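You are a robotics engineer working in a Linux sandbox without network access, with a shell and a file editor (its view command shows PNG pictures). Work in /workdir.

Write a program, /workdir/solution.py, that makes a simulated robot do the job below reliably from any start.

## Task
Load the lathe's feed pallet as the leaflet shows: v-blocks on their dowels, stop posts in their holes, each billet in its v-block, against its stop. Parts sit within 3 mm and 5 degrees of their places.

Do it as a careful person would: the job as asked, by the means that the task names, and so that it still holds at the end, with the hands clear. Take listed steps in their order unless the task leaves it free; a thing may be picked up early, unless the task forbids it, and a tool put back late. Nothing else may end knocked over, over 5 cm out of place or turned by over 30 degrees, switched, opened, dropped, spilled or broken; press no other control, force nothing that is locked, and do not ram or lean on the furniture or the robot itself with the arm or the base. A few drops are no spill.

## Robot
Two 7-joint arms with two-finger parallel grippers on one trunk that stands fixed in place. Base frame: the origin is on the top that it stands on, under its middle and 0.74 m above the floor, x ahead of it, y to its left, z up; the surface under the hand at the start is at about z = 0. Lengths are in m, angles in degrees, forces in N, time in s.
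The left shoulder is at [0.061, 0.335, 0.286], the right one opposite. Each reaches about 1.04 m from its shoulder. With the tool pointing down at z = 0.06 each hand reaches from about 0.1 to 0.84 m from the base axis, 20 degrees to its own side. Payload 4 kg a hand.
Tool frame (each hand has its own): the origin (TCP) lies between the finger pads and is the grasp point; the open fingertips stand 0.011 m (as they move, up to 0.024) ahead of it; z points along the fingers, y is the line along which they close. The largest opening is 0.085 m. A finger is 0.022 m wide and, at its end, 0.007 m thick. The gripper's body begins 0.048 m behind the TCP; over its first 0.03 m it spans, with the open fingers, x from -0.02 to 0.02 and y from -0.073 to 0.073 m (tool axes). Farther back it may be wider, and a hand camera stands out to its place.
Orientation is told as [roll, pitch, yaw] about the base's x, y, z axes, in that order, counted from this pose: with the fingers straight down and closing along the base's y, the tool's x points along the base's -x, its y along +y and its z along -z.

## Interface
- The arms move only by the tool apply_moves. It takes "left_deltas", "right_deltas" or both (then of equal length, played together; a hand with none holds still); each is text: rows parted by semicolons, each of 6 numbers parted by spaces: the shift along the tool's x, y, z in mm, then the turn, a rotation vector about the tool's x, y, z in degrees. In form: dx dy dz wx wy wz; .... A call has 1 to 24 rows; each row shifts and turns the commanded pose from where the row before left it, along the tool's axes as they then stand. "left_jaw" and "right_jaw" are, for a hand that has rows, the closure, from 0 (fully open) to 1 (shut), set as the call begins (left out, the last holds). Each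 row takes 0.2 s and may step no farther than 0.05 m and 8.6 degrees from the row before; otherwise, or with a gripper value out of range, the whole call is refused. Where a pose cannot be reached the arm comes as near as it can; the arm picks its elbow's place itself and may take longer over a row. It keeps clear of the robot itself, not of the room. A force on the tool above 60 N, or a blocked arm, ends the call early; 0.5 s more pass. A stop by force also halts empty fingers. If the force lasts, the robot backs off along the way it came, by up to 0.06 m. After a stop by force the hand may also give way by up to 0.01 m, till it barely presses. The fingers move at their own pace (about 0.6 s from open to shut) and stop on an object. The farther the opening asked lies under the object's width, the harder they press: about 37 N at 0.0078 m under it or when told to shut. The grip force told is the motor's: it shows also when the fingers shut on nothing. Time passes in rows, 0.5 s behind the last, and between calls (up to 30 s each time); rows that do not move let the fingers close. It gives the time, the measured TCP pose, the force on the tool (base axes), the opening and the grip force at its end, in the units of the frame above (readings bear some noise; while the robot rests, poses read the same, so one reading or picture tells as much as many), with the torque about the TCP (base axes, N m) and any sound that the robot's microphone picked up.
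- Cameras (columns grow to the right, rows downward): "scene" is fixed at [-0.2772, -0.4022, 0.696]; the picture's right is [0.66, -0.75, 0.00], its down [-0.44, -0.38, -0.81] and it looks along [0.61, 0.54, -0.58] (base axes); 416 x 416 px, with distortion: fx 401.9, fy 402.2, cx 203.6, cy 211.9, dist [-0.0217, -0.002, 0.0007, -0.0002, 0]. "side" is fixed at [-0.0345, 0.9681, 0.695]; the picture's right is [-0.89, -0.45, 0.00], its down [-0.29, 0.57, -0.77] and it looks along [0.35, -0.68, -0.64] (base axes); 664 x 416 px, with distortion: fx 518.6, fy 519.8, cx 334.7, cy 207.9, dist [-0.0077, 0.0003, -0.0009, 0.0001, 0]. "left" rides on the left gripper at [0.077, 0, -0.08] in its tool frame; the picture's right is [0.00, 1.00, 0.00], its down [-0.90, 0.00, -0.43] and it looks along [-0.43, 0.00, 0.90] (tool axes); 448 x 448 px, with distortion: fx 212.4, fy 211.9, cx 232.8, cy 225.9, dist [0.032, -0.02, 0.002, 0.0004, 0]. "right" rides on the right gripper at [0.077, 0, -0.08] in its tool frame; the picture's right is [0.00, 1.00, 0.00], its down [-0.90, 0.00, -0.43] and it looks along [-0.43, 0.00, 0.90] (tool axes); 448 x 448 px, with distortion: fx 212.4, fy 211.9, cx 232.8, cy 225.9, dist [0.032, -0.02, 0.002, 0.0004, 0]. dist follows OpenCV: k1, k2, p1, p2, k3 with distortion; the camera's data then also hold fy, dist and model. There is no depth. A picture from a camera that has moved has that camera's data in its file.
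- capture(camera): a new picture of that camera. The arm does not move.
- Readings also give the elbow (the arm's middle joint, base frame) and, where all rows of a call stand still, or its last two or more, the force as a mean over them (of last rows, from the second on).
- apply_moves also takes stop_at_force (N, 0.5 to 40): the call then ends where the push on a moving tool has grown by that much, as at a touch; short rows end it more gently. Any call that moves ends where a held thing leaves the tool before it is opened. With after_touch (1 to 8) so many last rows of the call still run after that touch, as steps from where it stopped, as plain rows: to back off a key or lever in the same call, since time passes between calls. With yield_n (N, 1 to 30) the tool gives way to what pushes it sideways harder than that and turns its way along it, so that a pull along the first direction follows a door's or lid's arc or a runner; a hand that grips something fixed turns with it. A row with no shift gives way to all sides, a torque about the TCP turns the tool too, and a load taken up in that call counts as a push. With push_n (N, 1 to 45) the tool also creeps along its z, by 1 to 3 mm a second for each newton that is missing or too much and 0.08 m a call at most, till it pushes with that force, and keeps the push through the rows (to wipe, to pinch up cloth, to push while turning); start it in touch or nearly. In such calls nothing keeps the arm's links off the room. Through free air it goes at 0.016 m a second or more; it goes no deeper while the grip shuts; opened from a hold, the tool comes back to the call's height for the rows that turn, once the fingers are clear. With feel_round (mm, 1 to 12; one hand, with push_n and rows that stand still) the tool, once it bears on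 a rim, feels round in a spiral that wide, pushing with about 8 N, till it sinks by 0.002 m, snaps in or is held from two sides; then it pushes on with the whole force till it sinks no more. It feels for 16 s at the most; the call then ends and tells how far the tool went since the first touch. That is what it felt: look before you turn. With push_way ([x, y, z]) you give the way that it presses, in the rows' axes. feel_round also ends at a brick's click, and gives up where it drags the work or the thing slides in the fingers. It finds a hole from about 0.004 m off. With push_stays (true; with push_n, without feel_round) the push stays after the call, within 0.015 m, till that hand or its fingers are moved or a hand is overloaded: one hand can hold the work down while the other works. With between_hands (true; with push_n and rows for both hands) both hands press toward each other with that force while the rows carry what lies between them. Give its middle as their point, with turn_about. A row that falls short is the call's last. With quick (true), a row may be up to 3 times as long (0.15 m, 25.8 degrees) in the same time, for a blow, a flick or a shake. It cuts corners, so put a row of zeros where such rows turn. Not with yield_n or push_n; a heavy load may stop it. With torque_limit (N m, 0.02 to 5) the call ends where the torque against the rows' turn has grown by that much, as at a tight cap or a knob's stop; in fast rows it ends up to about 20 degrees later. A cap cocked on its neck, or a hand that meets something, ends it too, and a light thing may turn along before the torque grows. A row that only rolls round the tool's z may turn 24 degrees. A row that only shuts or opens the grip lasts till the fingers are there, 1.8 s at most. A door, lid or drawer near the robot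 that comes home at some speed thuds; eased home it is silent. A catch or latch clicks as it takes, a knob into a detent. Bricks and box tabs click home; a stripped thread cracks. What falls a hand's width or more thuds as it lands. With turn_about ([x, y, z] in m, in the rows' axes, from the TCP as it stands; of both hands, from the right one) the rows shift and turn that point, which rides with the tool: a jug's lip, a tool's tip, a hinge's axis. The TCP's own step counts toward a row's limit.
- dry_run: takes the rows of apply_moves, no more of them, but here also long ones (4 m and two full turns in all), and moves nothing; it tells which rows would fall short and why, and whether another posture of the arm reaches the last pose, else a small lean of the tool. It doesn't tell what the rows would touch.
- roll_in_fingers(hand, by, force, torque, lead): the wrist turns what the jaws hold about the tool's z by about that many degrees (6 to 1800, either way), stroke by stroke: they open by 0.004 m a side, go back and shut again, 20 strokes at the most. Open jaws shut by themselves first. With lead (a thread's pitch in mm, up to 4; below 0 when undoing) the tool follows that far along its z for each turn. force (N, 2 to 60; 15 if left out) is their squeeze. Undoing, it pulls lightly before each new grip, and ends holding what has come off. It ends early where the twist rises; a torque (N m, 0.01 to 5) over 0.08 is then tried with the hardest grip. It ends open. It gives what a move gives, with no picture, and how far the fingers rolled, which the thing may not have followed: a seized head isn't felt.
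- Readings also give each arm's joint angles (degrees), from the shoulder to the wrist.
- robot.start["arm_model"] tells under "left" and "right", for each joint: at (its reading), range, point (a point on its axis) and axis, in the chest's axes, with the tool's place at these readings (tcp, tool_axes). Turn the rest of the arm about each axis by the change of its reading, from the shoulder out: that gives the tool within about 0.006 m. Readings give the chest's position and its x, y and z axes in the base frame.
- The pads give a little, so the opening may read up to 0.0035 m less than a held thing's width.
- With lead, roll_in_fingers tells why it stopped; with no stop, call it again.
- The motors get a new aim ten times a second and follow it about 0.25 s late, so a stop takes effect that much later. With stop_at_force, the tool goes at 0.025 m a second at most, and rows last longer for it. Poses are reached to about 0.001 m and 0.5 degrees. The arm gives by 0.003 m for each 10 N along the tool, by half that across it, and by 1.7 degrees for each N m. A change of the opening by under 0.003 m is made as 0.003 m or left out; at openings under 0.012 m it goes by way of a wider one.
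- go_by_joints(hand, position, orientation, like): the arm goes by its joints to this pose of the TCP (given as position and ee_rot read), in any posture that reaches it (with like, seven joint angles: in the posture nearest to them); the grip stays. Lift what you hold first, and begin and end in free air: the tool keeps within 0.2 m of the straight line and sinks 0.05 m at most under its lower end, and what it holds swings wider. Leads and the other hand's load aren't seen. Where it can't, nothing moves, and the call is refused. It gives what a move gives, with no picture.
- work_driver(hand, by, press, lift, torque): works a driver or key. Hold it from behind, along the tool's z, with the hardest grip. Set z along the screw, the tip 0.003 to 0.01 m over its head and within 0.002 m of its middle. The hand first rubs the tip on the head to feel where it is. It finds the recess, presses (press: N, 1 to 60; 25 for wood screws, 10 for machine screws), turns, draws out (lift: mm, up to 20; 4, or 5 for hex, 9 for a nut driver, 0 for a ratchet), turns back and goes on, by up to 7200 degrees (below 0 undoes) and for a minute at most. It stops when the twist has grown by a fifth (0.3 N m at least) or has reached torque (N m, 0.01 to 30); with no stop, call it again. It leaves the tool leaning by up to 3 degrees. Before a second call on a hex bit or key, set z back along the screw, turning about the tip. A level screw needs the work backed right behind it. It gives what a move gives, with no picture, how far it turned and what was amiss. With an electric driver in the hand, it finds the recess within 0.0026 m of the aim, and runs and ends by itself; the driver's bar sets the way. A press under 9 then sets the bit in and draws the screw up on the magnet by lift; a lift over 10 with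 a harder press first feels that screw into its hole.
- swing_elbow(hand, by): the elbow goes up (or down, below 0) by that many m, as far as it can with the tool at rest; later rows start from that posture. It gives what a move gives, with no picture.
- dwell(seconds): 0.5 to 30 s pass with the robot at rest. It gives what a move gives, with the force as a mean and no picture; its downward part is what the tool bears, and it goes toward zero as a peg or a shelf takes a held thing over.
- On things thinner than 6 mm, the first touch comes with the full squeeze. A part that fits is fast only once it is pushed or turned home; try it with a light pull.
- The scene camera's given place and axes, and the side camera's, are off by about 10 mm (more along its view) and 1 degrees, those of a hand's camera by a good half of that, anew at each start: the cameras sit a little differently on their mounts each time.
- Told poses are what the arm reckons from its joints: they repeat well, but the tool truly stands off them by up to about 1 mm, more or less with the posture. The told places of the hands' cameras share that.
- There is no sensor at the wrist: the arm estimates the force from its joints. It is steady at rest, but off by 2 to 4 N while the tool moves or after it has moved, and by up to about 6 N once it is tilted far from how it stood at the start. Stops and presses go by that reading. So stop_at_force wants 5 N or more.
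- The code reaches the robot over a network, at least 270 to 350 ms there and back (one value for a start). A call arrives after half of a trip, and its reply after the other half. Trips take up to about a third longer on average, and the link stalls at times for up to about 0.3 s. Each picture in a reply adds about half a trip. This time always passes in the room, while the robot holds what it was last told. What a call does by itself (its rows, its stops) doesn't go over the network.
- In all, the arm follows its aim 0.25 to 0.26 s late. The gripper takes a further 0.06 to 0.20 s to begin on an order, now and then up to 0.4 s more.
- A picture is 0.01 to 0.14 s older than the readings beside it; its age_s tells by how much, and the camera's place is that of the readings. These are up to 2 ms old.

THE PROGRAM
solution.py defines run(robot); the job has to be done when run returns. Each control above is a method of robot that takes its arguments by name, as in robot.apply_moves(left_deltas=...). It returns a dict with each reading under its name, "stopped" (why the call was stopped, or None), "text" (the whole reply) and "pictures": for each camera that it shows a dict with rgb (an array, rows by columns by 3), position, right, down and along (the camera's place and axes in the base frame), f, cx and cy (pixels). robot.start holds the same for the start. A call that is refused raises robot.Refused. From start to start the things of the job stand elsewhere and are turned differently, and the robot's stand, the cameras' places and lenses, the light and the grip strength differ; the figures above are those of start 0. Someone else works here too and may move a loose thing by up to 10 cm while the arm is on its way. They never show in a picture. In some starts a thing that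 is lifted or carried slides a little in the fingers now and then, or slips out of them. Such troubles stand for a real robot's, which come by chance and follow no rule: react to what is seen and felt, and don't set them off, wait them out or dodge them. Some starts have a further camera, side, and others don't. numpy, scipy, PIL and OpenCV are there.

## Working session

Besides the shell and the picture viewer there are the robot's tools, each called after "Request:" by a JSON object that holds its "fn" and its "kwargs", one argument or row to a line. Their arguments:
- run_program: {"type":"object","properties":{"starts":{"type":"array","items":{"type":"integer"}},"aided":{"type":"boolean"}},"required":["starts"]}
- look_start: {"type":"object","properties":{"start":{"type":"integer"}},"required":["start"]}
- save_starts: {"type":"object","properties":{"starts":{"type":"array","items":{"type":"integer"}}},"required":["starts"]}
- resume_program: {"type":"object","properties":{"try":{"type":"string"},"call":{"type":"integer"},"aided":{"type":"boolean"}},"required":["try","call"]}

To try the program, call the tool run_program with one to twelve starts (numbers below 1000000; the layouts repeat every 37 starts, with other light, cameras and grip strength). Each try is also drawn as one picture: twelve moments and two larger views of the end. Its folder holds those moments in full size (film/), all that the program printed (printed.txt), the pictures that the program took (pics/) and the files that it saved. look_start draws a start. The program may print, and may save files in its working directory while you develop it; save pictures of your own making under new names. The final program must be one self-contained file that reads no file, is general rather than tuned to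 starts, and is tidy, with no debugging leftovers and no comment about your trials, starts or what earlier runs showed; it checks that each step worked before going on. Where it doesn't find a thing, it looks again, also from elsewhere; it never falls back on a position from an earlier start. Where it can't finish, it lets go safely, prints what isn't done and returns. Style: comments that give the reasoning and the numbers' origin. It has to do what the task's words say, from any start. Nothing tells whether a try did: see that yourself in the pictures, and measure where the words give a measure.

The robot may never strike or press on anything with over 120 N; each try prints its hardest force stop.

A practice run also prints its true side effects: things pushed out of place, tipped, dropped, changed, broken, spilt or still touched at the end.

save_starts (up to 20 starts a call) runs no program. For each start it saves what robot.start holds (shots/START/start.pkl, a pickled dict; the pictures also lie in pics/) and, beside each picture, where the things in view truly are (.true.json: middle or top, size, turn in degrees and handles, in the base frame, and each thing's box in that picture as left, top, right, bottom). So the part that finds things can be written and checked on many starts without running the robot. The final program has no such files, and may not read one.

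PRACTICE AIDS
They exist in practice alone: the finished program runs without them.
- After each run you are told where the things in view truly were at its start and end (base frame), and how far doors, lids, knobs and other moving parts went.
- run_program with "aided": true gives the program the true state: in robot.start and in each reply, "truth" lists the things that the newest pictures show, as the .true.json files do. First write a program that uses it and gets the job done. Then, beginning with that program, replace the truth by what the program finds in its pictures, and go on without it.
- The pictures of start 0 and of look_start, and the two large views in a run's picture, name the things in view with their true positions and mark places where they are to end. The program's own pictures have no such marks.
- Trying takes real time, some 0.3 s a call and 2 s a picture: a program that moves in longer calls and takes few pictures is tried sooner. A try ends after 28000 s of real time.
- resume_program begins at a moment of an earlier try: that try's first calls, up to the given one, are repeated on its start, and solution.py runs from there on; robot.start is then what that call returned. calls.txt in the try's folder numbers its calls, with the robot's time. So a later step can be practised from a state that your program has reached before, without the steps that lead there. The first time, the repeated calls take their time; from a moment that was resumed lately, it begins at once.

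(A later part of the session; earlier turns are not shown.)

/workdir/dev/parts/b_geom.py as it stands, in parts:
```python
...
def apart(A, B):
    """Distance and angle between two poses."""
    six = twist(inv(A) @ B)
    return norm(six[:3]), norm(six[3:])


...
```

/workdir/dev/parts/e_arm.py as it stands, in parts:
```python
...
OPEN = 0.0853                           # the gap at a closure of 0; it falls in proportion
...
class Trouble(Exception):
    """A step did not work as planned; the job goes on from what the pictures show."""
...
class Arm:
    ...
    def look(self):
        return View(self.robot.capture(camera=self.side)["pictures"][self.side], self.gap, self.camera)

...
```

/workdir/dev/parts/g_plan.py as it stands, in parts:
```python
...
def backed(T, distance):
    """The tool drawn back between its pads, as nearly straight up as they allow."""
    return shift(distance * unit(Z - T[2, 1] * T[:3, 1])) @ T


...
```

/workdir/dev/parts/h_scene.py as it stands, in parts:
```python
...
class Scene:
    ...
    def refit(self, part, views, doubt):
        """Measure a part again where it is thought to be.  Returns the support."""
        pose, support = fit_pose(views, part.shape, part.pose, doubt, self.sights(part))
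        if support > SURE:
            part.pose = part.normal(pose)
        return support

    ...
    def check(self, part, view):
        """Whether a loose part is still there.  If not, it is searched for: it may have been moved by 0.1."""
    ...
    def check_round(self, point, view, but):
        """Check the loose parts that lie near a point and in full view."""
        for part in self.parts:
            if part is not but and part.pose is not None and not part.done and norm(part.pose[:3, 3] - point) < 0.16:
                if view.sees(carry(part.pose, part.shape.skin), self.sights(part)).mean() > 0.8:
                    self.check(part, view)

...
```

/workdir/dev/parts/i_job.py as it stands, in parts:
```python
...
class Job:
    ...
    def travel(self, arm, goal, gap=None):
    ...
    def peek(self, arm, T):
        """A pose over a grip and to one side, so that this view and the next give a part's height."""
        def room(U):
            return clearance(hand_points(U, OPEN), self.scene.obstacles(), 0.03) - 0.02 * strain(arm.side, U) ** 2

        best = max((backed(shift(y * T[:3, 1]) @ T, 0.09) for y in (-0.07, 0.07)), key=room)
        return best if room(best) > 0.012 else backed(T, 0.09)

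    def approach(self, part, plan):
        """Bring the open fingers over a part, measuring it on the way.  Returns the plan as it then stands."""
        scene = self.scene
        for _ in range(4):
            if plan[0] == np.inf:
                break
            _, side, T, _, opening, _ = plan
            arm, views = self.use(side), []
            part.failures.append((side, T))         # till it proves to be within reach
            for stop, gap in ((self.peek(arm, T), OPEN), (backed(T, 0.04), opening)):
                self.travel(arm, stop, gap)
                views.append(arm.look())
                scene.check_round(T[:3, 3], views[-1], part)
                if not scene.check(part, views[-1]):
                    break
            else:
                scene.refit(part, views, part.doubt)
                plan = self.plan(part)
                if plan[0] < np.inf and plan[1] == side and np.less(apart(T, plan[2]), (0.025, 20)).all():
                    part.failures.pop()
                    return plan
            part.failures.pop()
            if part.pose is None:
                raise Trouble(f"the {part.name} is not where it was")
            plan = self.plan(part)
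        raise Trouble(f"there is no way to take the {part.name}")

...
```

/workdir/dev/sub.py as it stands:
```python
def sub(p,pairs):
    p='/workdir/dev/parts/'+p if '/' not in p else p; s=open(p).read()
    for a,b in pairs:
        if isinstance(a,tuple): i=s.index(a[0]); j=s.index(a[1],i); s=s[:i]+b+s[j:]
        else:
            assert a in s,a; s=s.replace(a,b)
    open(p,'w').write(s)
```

```bash
cd /workdir/dev; cat parts/g_plan.py parts/h_scene.py stub.py build.sh sub.py
```

```text
# ------------------------------------------------------------------ planning

PAD_HALF = 0.011        # half a finger's width
LEANS = (0, 8, -8, 16, -16, 25, -25, 35, -35, 45, -45, 55, -55)
HOVER = 0.06            # height over a grip or a seat at which free moves end


def raised(T, height):
    return shift(0, 0, height) @ T


def backed(T, distance):
    """The tool drawn back between its pads, as nearly straight up as they allow."""
    return shift(distance * unit(Z - T[2, 1] * T[:3, 1])) @ T


def hand_points(T, gap):
    return carry(T, hand_shape(round(gap * 1000)).skin)


def effort(side, T):
    """How little a tool pose is liked: upright and well within reach is best."""
    lean = np.degrees(np.arccos(np.clip(-T[2, 2], -1, 1)))
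    if lean > 65:
        return np.inf
    worst = max(strain(side, T), strain(side, raised(T, HOVER)))
    return (lean / 25) ** 2 + 2 * worst ** 2 if worst < 1 else np.inf


def crowding(side, T, width, opening, obstacles, least=0.0005):
    """A cost for little room round the hand as it comes, grips and leaves; infinite where it would touch."""
    if clearance(link_points(side, T), obstacles, 0.08) < 0.07:
        return np.inf
    closed = hand_points(T, width)
    if closed[:, 2].min() < least or clearance(closed, obstacles, 0.003) < least:
        return np.inf
    points = np.vstack([hand_points(backed(T, h), opening) for h in (0, 0.012, 0.03, HOVER)])
    room = clearance(points, obstacles, 0.006)
    return (0.006 - room) / 0.004 if min(room, points[:, 2].min()) > least else np.inf


def grasps(part):
    """(cost, tool pose, width) for the ways to hold a part as it now lies."""
    for centre, across, width, cost in part.holds:
        centre, across = carry(part.pose, centre), part.pose[:3, :3] @ across
        if abs(across[2]) > 0.45:
            continue
        down = unit(across[2] * across - Z)
        deepest = min(part.depth, centre[2] - 0.003 - abs(across[2]) * (width / 2 + 0.012))
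        for (depth, extra), lean, sign in itertools.product(((deepest, 0), (deepest / 2, 1)), LEANS, (1, -1)):
            if depth < 0.0015:
                continue
            # The pads' lowest corner lies depth under the centre, and the centre
            # lies in the middle of the span of the pads that reaches below it.
            fingers = turn(lean * across)[:3, :3] @ down
            sine, cosine = abs(np.sin(np.radians(lean))), np.cos(np.radians(lean))
            span = min(2 * PAD_HALF, depth / max(sine, 1e-6))
            bite = (depth - span / 2 * sine) / cosine
            low_side = np.sign(lean) * np.cross(fingers, across)
            T = shift(centre - (fingertip(width) - bite) * fingers - (PAD_HALF - span / 2) * low_side)
            T[:3, :3] = np.c_[np.cross(sign * across, fingers), sign * across, fingers]
            yield cost + extra + (2 * PAD_HALF - span) / 0.010, T, width


def best_put(side, part, grip, width, seats, obstacles, limit=np.inf, least=0.0005):
    """The cheapest way to set a held part on one of seats, (cost, pose): cost and the part's pose."""
    options = [(cost + effort(side, seat @ spin @ inv(grip)), seat @ spin)
               for cost, seat in seats for spin in part.spins]
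    best = (np.inf, None)
    for cost, pose in sorted(options, key=lambda o: o[0]):
        if cost >= min(limit, best[0]):
            break
        cost += crowding(side, pose @ inv(grip), width, width + 0.008, obstacles, least)
        if cost < best[0]:
            best = (cost, pose)
    return best


def best_move(part, seats, obstacles, handicap):
    """The cheapest (cost, side, tool pose, width, opening) that takes a part to one of seats."""
    options = [(cost + handicap(side, T) + effort(side, T), side, T, width)
               for cost, T, width in grasps(part) for side in SHOULDER]
    best = (np.inf,)
    for cost, side, T, width in sorted(options, key=lambda o: o[0]):
        if cost >= best[0]:
            break
        if clearance(hand_points(T, width + 0.003), [(part.shape, part.pose)], 0.001) < 0:
            continue
        put = best_put(side, part, inv(T) @ part.pose, width, seats, obstacles, best[0] - cost)[0]
        for play, extra in ((0.016, 0), (0.007, 1)):
            opening = min(width + play, OPEN)
            if cost + put + extra < best[0]:
                total = cost + put + extra + crowding(side, T, width, opening, obstacles)
                if total < best[0]:
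                    best = (total, side, T, width, opening)
    return best


def route(arm, goal, obstacles, gap):
    """Poses from where the arm is to goal, at the lowest level that is clear; None if there is none."""
    side = arm.side
    cloud = hand_shape(round(gap * 1000)).skin
    if arm.load:
        cloud = np.vstack([cloud, carry(arm.grip, arm.load.shape.skin)])

    def room(T):
        points = carry(T, cloud)
        return min(points[:, 2].min(), clearance(points, obstacles, 0.02),
                   clearance(link_points(side, T), obstacles, 0.08) - 0.06)

    # Near its two ends a path may be as tight, and as near the joints' limits, as the ends are.
    ends = [(T[:3, 3], room(T) - 0.002) for T in (arm.aim, goal)]
    limit = max(1, strain(side, arm.aim) + 0.1)

    def free(T):
        need = min([0.018] + [least + 0.15 * norm((T[:3, 3] - at)[:2]) for at, least in ends])
        return strain(side, T) <= limit and room(T) >= need

    start, end = to_polar(side, arm.aim), to_polar(side, goal)
    for level, radius in [(level, radius) for level in (0, 0.11, 0.14, 0.18, 0.24, 0.33, 0.40)
                          for radius in (None, 0.36, 0.5)]:
        lifted = [np.r_[p[:2], max(p[2], level), p[3:]] for p in (start, end)]
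        detour = [np.r_[radius, p[1:]] for p in lifted] if radius else []
        poses = polar_path(side, [start, lifted[0], *detour, lifted[1], end], 0.03)
        if all(free(T) for T in poses):
            return poses or [goal]
    return None


# ----------------------------------------------------------------- the scene

SURE = 0.5      # seen from near by, true fits have a support of 0.55 to 0.9, false ones under 0.4


class Scene:
    """Where everything is, as far as the pictures have shown it."""

    def __init__(self):
        self.pallet = Thing("pallet", "pallet", pallet_shape(), [(np.eye(4), (0, 180))])
        self.rack = Thing("post rack", "wood", full_rack_shape(), [(np.eye(4), (0,))])
        self.parts = make_parts()
        self.bench = None                               # its top, as an area
        self.fixtures = list(ROBOT)
        self.backdrop = []                              # fixtures that hide no part

    def sights(self, *without):
        """What may hide a thing, or be mistaken for it."""
        return self.fixtures + [(thing.shape, thing.pose) for thing in (self.pallet, *self.parts)
                                if thing.pose is not None and thing not in without]

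    def obstacles(self, *without):
        return self.backdrop + self.sights(*without)

    def seat(self, part):
        return self.pallet.pose @ part.place

    def set_pallet(self, pose):
        for part in self.parts:
            if part.done:
                part.pose = pose @ inv(self.pallet.pose) @ part.pose
        self.pallet.pose = pose

    def find_fixtures(self, views):
        """Pallet and rack, roughly: until the cameras are calibrated, each is fitted to one view."""
        area = (shift(0.35, 0, 0), 0.65, 0.75)          # all that is within reach
        for thing in (self.pallet, self.rack):
            if thing.pose is None:
                doubt = (0.006, 0.006, 0.008, 0.5, 0.5, 2)
                pose = search(thing, views, area, self.sights(), thing.rests, doubt, 1)[1]
                if pose is None:
                    return False
                thing.pose = shift(*pose[:2, 3], 0) @ turn(heading(pose[:3, 0]) * Z)
            area = (thing.pose, 0.5, 0.5)               # farther off stand the racks of other benches
        if carry(inv(self.rack.pose), self.pallet.pose[:3, 3])[0] > 0:      # the pallet lies before the rack
            self.rack.pose = self.rack.pose @ turn(180 * Z)
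        self.furnish([self.rack.pose @ shift(0.065, y, 0) for y in (-0.11, 0.12)])
        return True

    def furnish(self, leaflets):
        frame = self.rack.pose
        self.bench = (frame @ BENCH_TOP[0], *BENCH_TOP[1:])
        self.fixtures = ROBOT + [(RACK, frame)] + [(LEAFLET, pose) for pose in leaflets]
        self.backdrop = [(WALL, frame), (BILLET_RACK, frame)]

    def refine_fixtures(self, views):
        """The rack with its posts, and the leaflet, which stands some 0.09 behind it."""
        near = best_views(views, self.rack.shape, self.rack.pose, (), 4)
        frame = self.rack.pose = fit_pose(near, self.rack.shape, self.rack.pose, (0.006, 0.006, 0, 0, 0, 2))[0]
        for post, y in zip([part for part in self.parts if isinstance(part, Post)], RACK_HOLES):
            post.pose = frame @ shift(0, y, RACK_TOP)
        near = best_views(views, LEAFLET, frame @ shift(0.09, 0.05, 0), (), 6, 0)
        pose, support = max((fit_pose(near, LEAFLET, frame @ shift(0.09, y, 0), (0.015, 0.02, 0, 0, 0, 2), axes=frame)
                             for y in np.arange(-0.15, 0.16, 0.05)), key=lambda fit: fit[1])
        self.furnish([pose] if support > SURE else [T for shape, T in self.fixtures if shape is LEAFLET])

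    def missing(self):
        """The parts whose place is not known, those with the most telling colours first."""
        return sorted((part for part in self.parts if part.pose is None and not part.held),
                      key=lambda part: list(COLOURS).index(part.colour))

    def find(self, part, views, area, fallen=False):
        """Search an area for a part.  One that has fallen may lie any way up, and on the pallet."""
        if fallen:
            rests = [(raised(rest, level), yaws) for level in (0, PLATE_TOP) for rest, yaws in part.rests]
            doubt, others = (0.004, 0.004, 0.005, 8, 8, 10), self.sights(part, self.pallet)
        else:
            rests, doubt, others = part.rests[:1], part.doubt, self.sights(part)
        pose = search(part, views, area, others, rests, doubt)[1]
        part.pose = None if pose is None else part.normal(pose)
        return pose is not None

    def refit(self, part, views, doubt):
        """Measure a part again where it is thought to be.  Returns the support."""
        pose, support = fit_pose(views, part.shape, part.pose, doubt, self.sights(part))
        if support > SURE:
            part.pose = part.normal(pose)
        return support

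    def lose(self, part):
        part.last_seen = carry(part.pose, part.shape.middle)
        part.pose, part.done = None, False

    def check(self, part, view):
        """Whether a loose part is still there.  If not, it is searched for: it may have been moved by 0.1."""
        pose, support = fit_pose([view], part.shape, part.pose, part.doubt, self.sights(part))
        if support > SURE and norm(carry(pose, part.shape.middle) - carry(part.pose, part.shape.middle)) < 0.015:
            return True
        self.lose(part)
        self.find(part, [view], (shift(*part.last_seen[:2], 0), 0.15, 0.15))
        return False

    def check_round(self, point, view, but):
        """Check the loose parts that lie near a point and in full view."""
        for part in self.parts:
            if part is not but and part.pose is not None and not part.done and norm(part.pose[:3, 3] - point) < 0.16:
                if view.sees(carry(part.pose, part.shape.skin), self.sights(part)).mean() > 0.8:
                    self.check(part, view)

    def check_pallet(self, view, held=()):
        """Measure the pallet again, and search for it if it has been moved.  Returns whether it was seen."""
        pallet = self.pallet
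        pose, support = fit_pose([view], pallet.shape, pallet.pose, (0.003, 0.003, 0.001, 0, 0, 0.7),
                                 [*self.sights(pallet), *held])
        if support < SURE:
            pose = search(pallet, [view], (pallet.pose, 0.34, 0.24), [*self.fixtures, *held], pallet.rests,
                          (0.008, 0.008, 0.001, 0, 0, 2))[1]
        if pose is not None:
            self.set_pallet(pose)
        return pose is not None

    def stop_gap(self, billet, views, guess):
        """How far a billet in its groove is from its stop, and the support.  The groove fixes all else."""
        seat = self.seat(billet)
        pose, support = fit_pose(views, billet.shape, seat @ shift(-guess * Z), (0.0004, 0.0004, 0.003, 0.3, 0.3, 0),
                                 self.sights(billet, self.pallet), axes=seat)
        return -(inv(seat) @ pose)[2, 3], support

    def seated(self, part, views):
        """Whether a part is seen in its place.

        A block or post that is not on its dowels or in its hole stands over 10 mm
        too high.  A billet may lie anywhere along its groove; 3 mm are allowed.
        """
        if self.refit(part, views, (0.002, 0.002, 0.002, 2, 2, 2)) < 0.45:
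            return False
        distance, angle = part.offset(self.seat(part))
        near = distance < 0.006 and angle < 6
        return near and (not isinstance(part, Billet) or abs(self.stop_gap(part, views, 0)[0]) < 0.002)

    def grid(self, step, margin):
        frame, *halves = self.bench
        xs, ys = (np.linspace(margin - half, half - margin, round(2 * (half - margin) / step) + 1) for half in halves)
        return carry(frame, box(xs, ys, (0,)))

    def spare_seats(self, part):
        """(cost, pose) on free patches of the bench, where a part can be set down and taken anew."""
        obstacles, points, spots = self.obstacles(part), self.grid(0.03, 0.10), {}
        tight = 60 * (0.12 - np.array([clearance(point[None] + 0.004 * Z, obstacles, 0.12) for point in points]))
        awkward = np.array([abs(norm((points - shoulder)[:, :2], axis=1) - 0.48) for shoulder in SHOULDER.values()])
        for costs in tight + 8 * awkward + 3 * awkward[::-1]:       # the two best patches for each arm
            for _ in range(2):
                best = costs.argmin()
                spots[best] = costs[best]
                costs[norm(points - points[best], axis=1) < 0.1] = np.inf
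        seats = []
        for rest, _ in part.rests:
            upright = rest[2, :3] @ part.place[2, :3]       # 1 as on the pallet, 0 on its side
            rest = raised(rest, -carry(rest, part.shape.corners)[:, 2].min())
            seats += [(cost + 8 * (1 - upright), shift(points[k]) @ turn(yaw * Z) @ rest)
                      for k, cost in spots.items() for yaw in range(0, 360, 45) if upright > -0.1]
        return seats




# ---- DEV OVERLAY
import pickle, traceback, sys, time as _time
class Rec:
    def __init__(s, r):
        s.r = r; s.start = r.start; s.Refused = r.Refused; s.calls = []; s.truth = r.start.get('truth'); s.time = 0; s.known = {}
    def __getattr__(s, n):
        def f(**k):
            rep = getattr(s.r, n)(**k)
            s.calls.append((n, k, {a: ({c: {x: y for x, y in p.items() if x != 'rgb'} for c, p in b.items()} if a == 'pictures' and b else b) for a, b in rep.items()}))
            if rep.get('truth'): s.truth = rep['truth']
            s.time = rep.get('time', s.time)
            if rep.get('stopped') and 'as much as was asked' not in rep['stopped']: say('STOP', rep['stopped'][:300])
            snd = [l for l in (rep.get('text') or '').split('\n') if 'sound' in l.lower() or 'heard' in l.lower()]
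            if snd: say('SOUND', snd[0][:150])
            return rep
        return f
def f3(v, k=1000): return '(' + ' '.join('%.1f' % (x * k) for x in v) + ')'
def say(*a): print('%d %.0fs' % (len(REC.calls), REC.time), *a, file=LOGF, flush=True)
def terr(th, pose):
    ts = [t for t in REC.truth or [] if th.name[:6] in t['name']]
    if pose is None or not ts: return ''
    c = carry(pose, th.shape.middle); t = min(ts, key=lambda t: norm(np.array(t['centre']) - c))
    return 'err' + f3(c - np.array(t['centre'])) + ' tilt %s' % t.get('tilt')
def hook(cls, name, after=None, before=None):
    old = getattr(cls, name)
    def new(self, *a, **k):
        st = before(self, *a, **k) if before else None
        r = old(self, *a, **k)
        if after: after(self, r, st, *a, **k)
        return r
    setattr(cls, name, new)
_fp = fit_pose; LAST = []
def fit_pose(*a, **k):
    r = _fp(*a, **k); LAST.append(r); del LAST[:-4]; return r
_fm = fit_mount
def fit_mount(*a, **k):
    r = _fm(*a, **k); say('mount %.2f' % r[2], f3(twist(inv(CAMERA) @ r[0])[:3])); STATE['mounts'].append(r[0]); return r
_se = search
def search(th, *a, **k):
    r = _se(th, *a, **k); say('search', th.name, '%.2f' % r[0], 'None' if r[1] is None else f3(carry(r[1], th.shape.middle)) + ' up' + f3(r[1][2, :3], 1), terr(th, r[1])); return r
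def moved(th, a, b): return 'moved' + f3(carry(b, th.shape.middle) - carry(a, th.shape.middle)) + '%.1fdeg' % apart(a, b)[1]
hook(Scene, 'refit', lambda s, r, st, p, *a: say('refit', p.name, '%.2f' % r, moved(p, st, LAST[-1][0]), terr(p, LAST[-1][0])), lambda s, p, *a: p.pose)
hook(Scene, 'check_pallet', lambda s, r, st, *a: say('pallet %.2f' % LAST[-1][1], moved(s.pallet, st, LAST[-1][0]), terr(s.pallet, s.pallet.pose)), lambda s, *a: s.pallet.pose)
hook(Job, 'measure_load', lambda s, r, st, arm, v: say('inhand', arm.load.name, '%.2f/%.2f' % (LAST[-2][1], LAST[-1][1]), moved(arm.load, st, arm.grip), terr(arm.load, v.hand @ arm.grip), 'gap %.1f' % (arm.gap * 1e3)), lambda s, arm, v: arm.grip)
hook(Job, 'plan', lambda s, r, st, p: say('plan', p.name, '%.2f' % r[0], *((r[1], to_polar(r[1], r[2]).round(2).tolist(), r[3:]) if r[0] < np.inf else ())))
hook(Scene, 'seated', lambda s, r, st, p, v: say('SEATED' if r else 'NOT SEATED', p.name, '%.1fmm %.1fdeg' % (p.offset(s.seat(p))[0] * 1e3, p.offset(s.seat(p))[1])))
hook(Scene, 'stop_gap', lambda s, r, st, p, v, g: say('stopgap', p.name, 'guess %.1f seen %.1f sup %.2f' % (g * 1e3, r[0] * 1e3, r[1]), terr(p, LAST[-1][0])))
hook(Scene, 'check', lambda s, r, st, p, v: r or say('GONE', p.name))
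hook(Arm, 'feel_in', lambda s, r, st: say('FEEL', f3(s.pose[:3, 3] - st[:3, 3]), REC.calls[-1][2]['text'][:0], s.stopped), lambda s: s.pose)
def _true(s, r, st, arm, v):
    ts = [t for t in REC.truth or [] if arm.load.name[:6] in t['name']]
    if ts:
        c = carry(v.hand @ arm.grip0, arm.load.shape.middle); t = min(ts, key=lambda t: norm(t['centre'] - c)); d = t['centre'] - c
        if norm(d) > .002: say('TRUESLIDE', arm.load.name, 'world', f3(d), 'tool', f3(d @ v.hand[:3, :3]), 'tilt', t['tilt'], 'foot/top', t['foot_top_z'])
hook(Job, 'measure_load', _true)
hook(Job, 'take', lambda s, r, st, *a: setattr(s.working, 'grip0', s.working.grip.copy()))
hook(Arm, 'fingers', lambda s, r, st, g: g == 0 and say('shut gap %.1f' % (s.gap * 1e3), 'F', f3(s.force, 1), REC.calls[-1][2].get(s.side + '_grasp_force')))
def _line(s, r, st, goal, *a, **k):
    if k.get('stop_at_force'): say('guarded', 'free' if r else 'touch', 'off', f3(s.pose[:3, 3] - goal[:3, 3]), '%.1fdeg' % apart(s.pose, goal)[1], 'F', f3(s.force, 1))
hook(Arm, 'line', _line)
hook(Job, 'inspect', None, lambda s: say('INSPECT'))
hook(Job, 'hunt', None, lambda s, p: say('HUNT', p.name))
hook(Job, 'set_aside', None, lambda s, a: say('ASIDE', a.load.name))
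_ti = Trouble.__init__
def _trouble(s, *a): Exception.__init__(s, *a); say('TROUBLE', *a)
Trouble.__init__ = _trouble
_run = run; STATE = {'mounts': []}
def run(robot):
    global REC, LOGF
    REC = Rec(robot); LOGF = open('log.txt', 'w'); t0 = _time.process_time()
    try: _run(REC)
    except Exception: traceback.print_exc(file=sys.stdout); traceback.print_exc(file=LOGF)
    say('cpu %.0f' % (_time.process_time() - t0))
    pickle.dump(REC.calls, open('calls.pkl', 'wb')); pickle.dump(STATE, open('state.pkl', 'wb'))
#!/bin/bash
# build.sh [final|dev]
cd /workdir; cat dev/parts/*.py > solution.py
[ "$1" != final ] && cat dev/stub.py >> solution.py
tar czf dev/bak/$(date +%d%H%M%S).tgz dev/parts
python3 -c "import ast;ast.parse(open('solution.py').read())" && wc -l solution.py
def sub(p,pairs):
    p='/workdir/dev/parts/'+p if '/' not in p else p; s=open(p).read()
    for a,b in pairs:
        if isinstance(a,tuple): i=s.index(a[0]); j=s.index(a[1],i); s=s[:i]+b+s[j:]
        else:
            assert a in s,a; s=s.replace(a,b)
    open(p,'w').write(s)
```

```bash
cd /workdir/dev; cat > /tmp/e.py <<'EOF'
import sys; sys.path.insert(0,'/workdir/dev')
from sub import sub
sub('i_job.py',[(("            part.failures.append((side, T))         # till it proves to be within reach\n","        raise Trouble(f\"there is no way to take"),
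'''            for stop, gap in ((self.peek(arm, T), OPEN), (backed(T, 0.04), opening)):
                part.failures.append((side, T))     # till it proves to be within reach
                self.travel(arm, stop, gap)
                part.failures.pop()
                views.append(arm.look())
                scene.check_round(T[:3, 3], views[-1], part)
                there = scene.check(part, views[-1])
                if not there:
                    break
            if part.pose is None:
                raise Trouble(f"the {part.name} is not where it was")
            if there:
                scene.refit(part, views, part.doubt)
            plan = self.plan(part)
            if there and plan[0] < np.inf and plan[1] == side and np.less(apart(T, plan[2]), (0.025, 20)).all():
                return plan
''')])
EOF
python3 /tmp/e.py; ./build.sh dev
```

```text
1719 solution.py
```

Request:
{"fn": "run_program", "kwargs": {
  "starts": [2,5],
  "aided": true
}}

```text
start 2: the program ran to its end; ended at 888 s after 420 calls; force stops 0; side effects: none; picture: runs/012_start2/film.png
truly, at the start (base frame, m): pallet plate middle [0.251, 0.134, 0.015], turned -82.0 degrees; blue v-block middle [0.422, 0.42, 0.017], turned -164.0 degrees; stop post middle [0.415, 0.238, 0.038], turned -90.0 degrees; aluminium billet middle [0.33, -0.16, 0.034], turned -90.0 degrees; green v-block middle [0.195, 0.527, 0.013], turned 27.0 degrees; stop post middle [0.415, 0.194, 0.038], turned -90.0 degrees; copper billet middle [0.392, -0.16, 0.024], turned -90.0 degrees; red v-block middle [0.346, 0.634, 0.016], turned 73.0 degrees; stop post middle [0.415, 0.15, 0.038], turned -90.0 degrees; nylon billet middle [0.206, -0.16, 0.031], turned -90.0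 degrees; yellow v-block middle [0.304, 0.405, 0.014], turned 15.0 degrees; stop post middle [0.415, 0.106, 0.038], turned -90.0 degrees; steel billet middle [0.399, -0.037, 0.016], turned -99.0 degrees; white v-block middle [0.44, 0.319, 0.012], turned -53.0 degrees; stop post middle [0.415, 0.062, 0.038], turned -90.0 degrees; brass billet middle [0.268, -0.16, 0.022], turned -90.0 degrees
truly, at the end (base frame, m): pallet plate middle [0.251, 0.134, 0.015], turned -82.0 degrees; blue v-block middle [0.227, 0.285, 0.036], turned -82.0 degrees; stop post middle [0.337, -0.007, 0.039], turned -113.0 degrees; aluminium billet middle [0.227, 0.285, 0.065], turned 8.0 degrees; green v-block middle [0.237, 0.209, 0.032], turned -81.0 degrees; stop post middle [0.307, 0.066, 0.039], turned -82.0 degrees; copper billet middle [0.237, 0.209, 0.053], turned -171.0 degrees; red v-block middle [0.248, 0.134, 0.035], turned 98.0 degrees; stop post middle [0.316, 0.144, 0.039], turned -82.0 degrees; nylon billet middle [0.248, 0.134, 0.061], turned -172.0 degrees; yellow v-block middle [0.259, 0.059, 0.033], turned 98.0 degrees; stop post middle [0.285, 0.216, 0.039], turned -83.0 degrees; steel billet middle [0.259, 0.059, 0.056], turned 8.0 degrees; white v-block middle [0.269, -0.017, 0.031], turned 98.0 degrees; stop post middle [0.295, 0.295, 0.039], turned 98.0 degrees; brass billet middle [0.27, -0.016, 0.051], turned 8.0 degrees
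Trouble: the white v-block is not where it was.
Trouble: the left hand was stopped in row 22 (left hand): the held thing left the tool; the commanded pose is now the measured one.
The pallet is loaded.

start 5: the program ran to its end; ended at 415 s after 158 calls; force stops 0; side effects: none; picture: runs/012_start5/film.png
truly, at the start (base frame, m): pallet plate middle [0.537, 0.153, 0.015], turned -95.0 degrees; blue v-block middle [0.827, -0.104, 0.017], turned 150.0 degrees; stop post middle [0.638, -0.115, 0.038], turned 180.0 degrees; aluminium billet middle [0.24, -0.03, 0.034], turned -180.0 degrees; green v-block middle [0.968, 0.094, 0.013], turned -102.0 degrees; stop post middle [0.594, -0.115, 0.038], turned 180.0 degrees; copper billet middle [0.376, -0.14, 0.014], turned 152.0 degrees; red v-block middle [0.889, -0.245, 0.016], turned -14.0 degrees; stop post middle [0.55, -0.115, 0.038], turned 180.0 degrees; nylon billet middle [0.187, 0.122, 0.02], turned 86.0 degrees; yellow v-block middle [0.713, 0.064, 0.014], turned 107.0 degrees; stop post middle [0.506, -0.115, 0.038], turned 180.0 degrees; steel billet middle [0.143, -0.153, 0.016], turned 159.0 degrees; white v-block middle [0.726, -0.05, 0.012], turned -34.0 degrees; stop post middle [0.462, -0.115, 0.038], turned -180.0 degrees; brass billet middle [0.176, 0.029, 0.019], turned -175.0 degrees
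truly, at the end (base frame, m): pallet plate middle [0.537, 0.153, 0.015], turned -95.0 degrees; blue v-block middle [0.546, 0.305, 0.036], turned 85.0 degrees; stop post middle [0.638, -0.115, 0.038], turned 180.0 degrees; aluminium billet middle [0.24, -0.03, 0.034], turned -180.0 degrees; green v-block middle [0.969, 0.094, 0.013], turned -102.0 degrees; stop post middle [0.594, -0.115, 0.038], turned 180.0 degrees; copper billet middle [0.376, -0.14, 0.014], turned 152.0 degrees; red v-block middle [0.889, -0.245, 0.016], turned -14.0 degrees; stop post middle [0.55, -0.115, 0.038], turned 180.0 degrees; nylon billet middle [0.187, 0.122, 0.02], turned 86.0 degrees; yellow v-block middle [0.528, 0.078, 0.033], turned -95.0 degrees; stop post middle [0.506, -0.115, 0.038], turned 180.0 degrees; steel billet middle [0.143, -0.153, 0.016], turned 159.0 degrees; white v-block middle [0.521, 0.002, 0.031], turned -95.0 degrees; stop post middle [0.462, -0.115, 0.038], turned -180.0 degrees; brass billet middle [0.176, 0.029, 0.019], turned -175.0 degrees
Trouble: the right hand fell short.
Trouble: the blue v-block is not where it was.
Trouble: no clear way for the left hand.
Trouble: no clear way for the left hand.
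Trouble: no clear way for the left hand.
Trouble: no clear way for the left hand.
Trouble: no clear way for the left hand.
Trouble: no clear way for the left hand.
Trouble: no clear way for the left hand.
Not done: green v-block, red v-block, stop post 1, stop post 2, stop post 3, stop post 4, stop post 5, aluminium billet, nylon billet, brass billet, copper billet, steel billet
```

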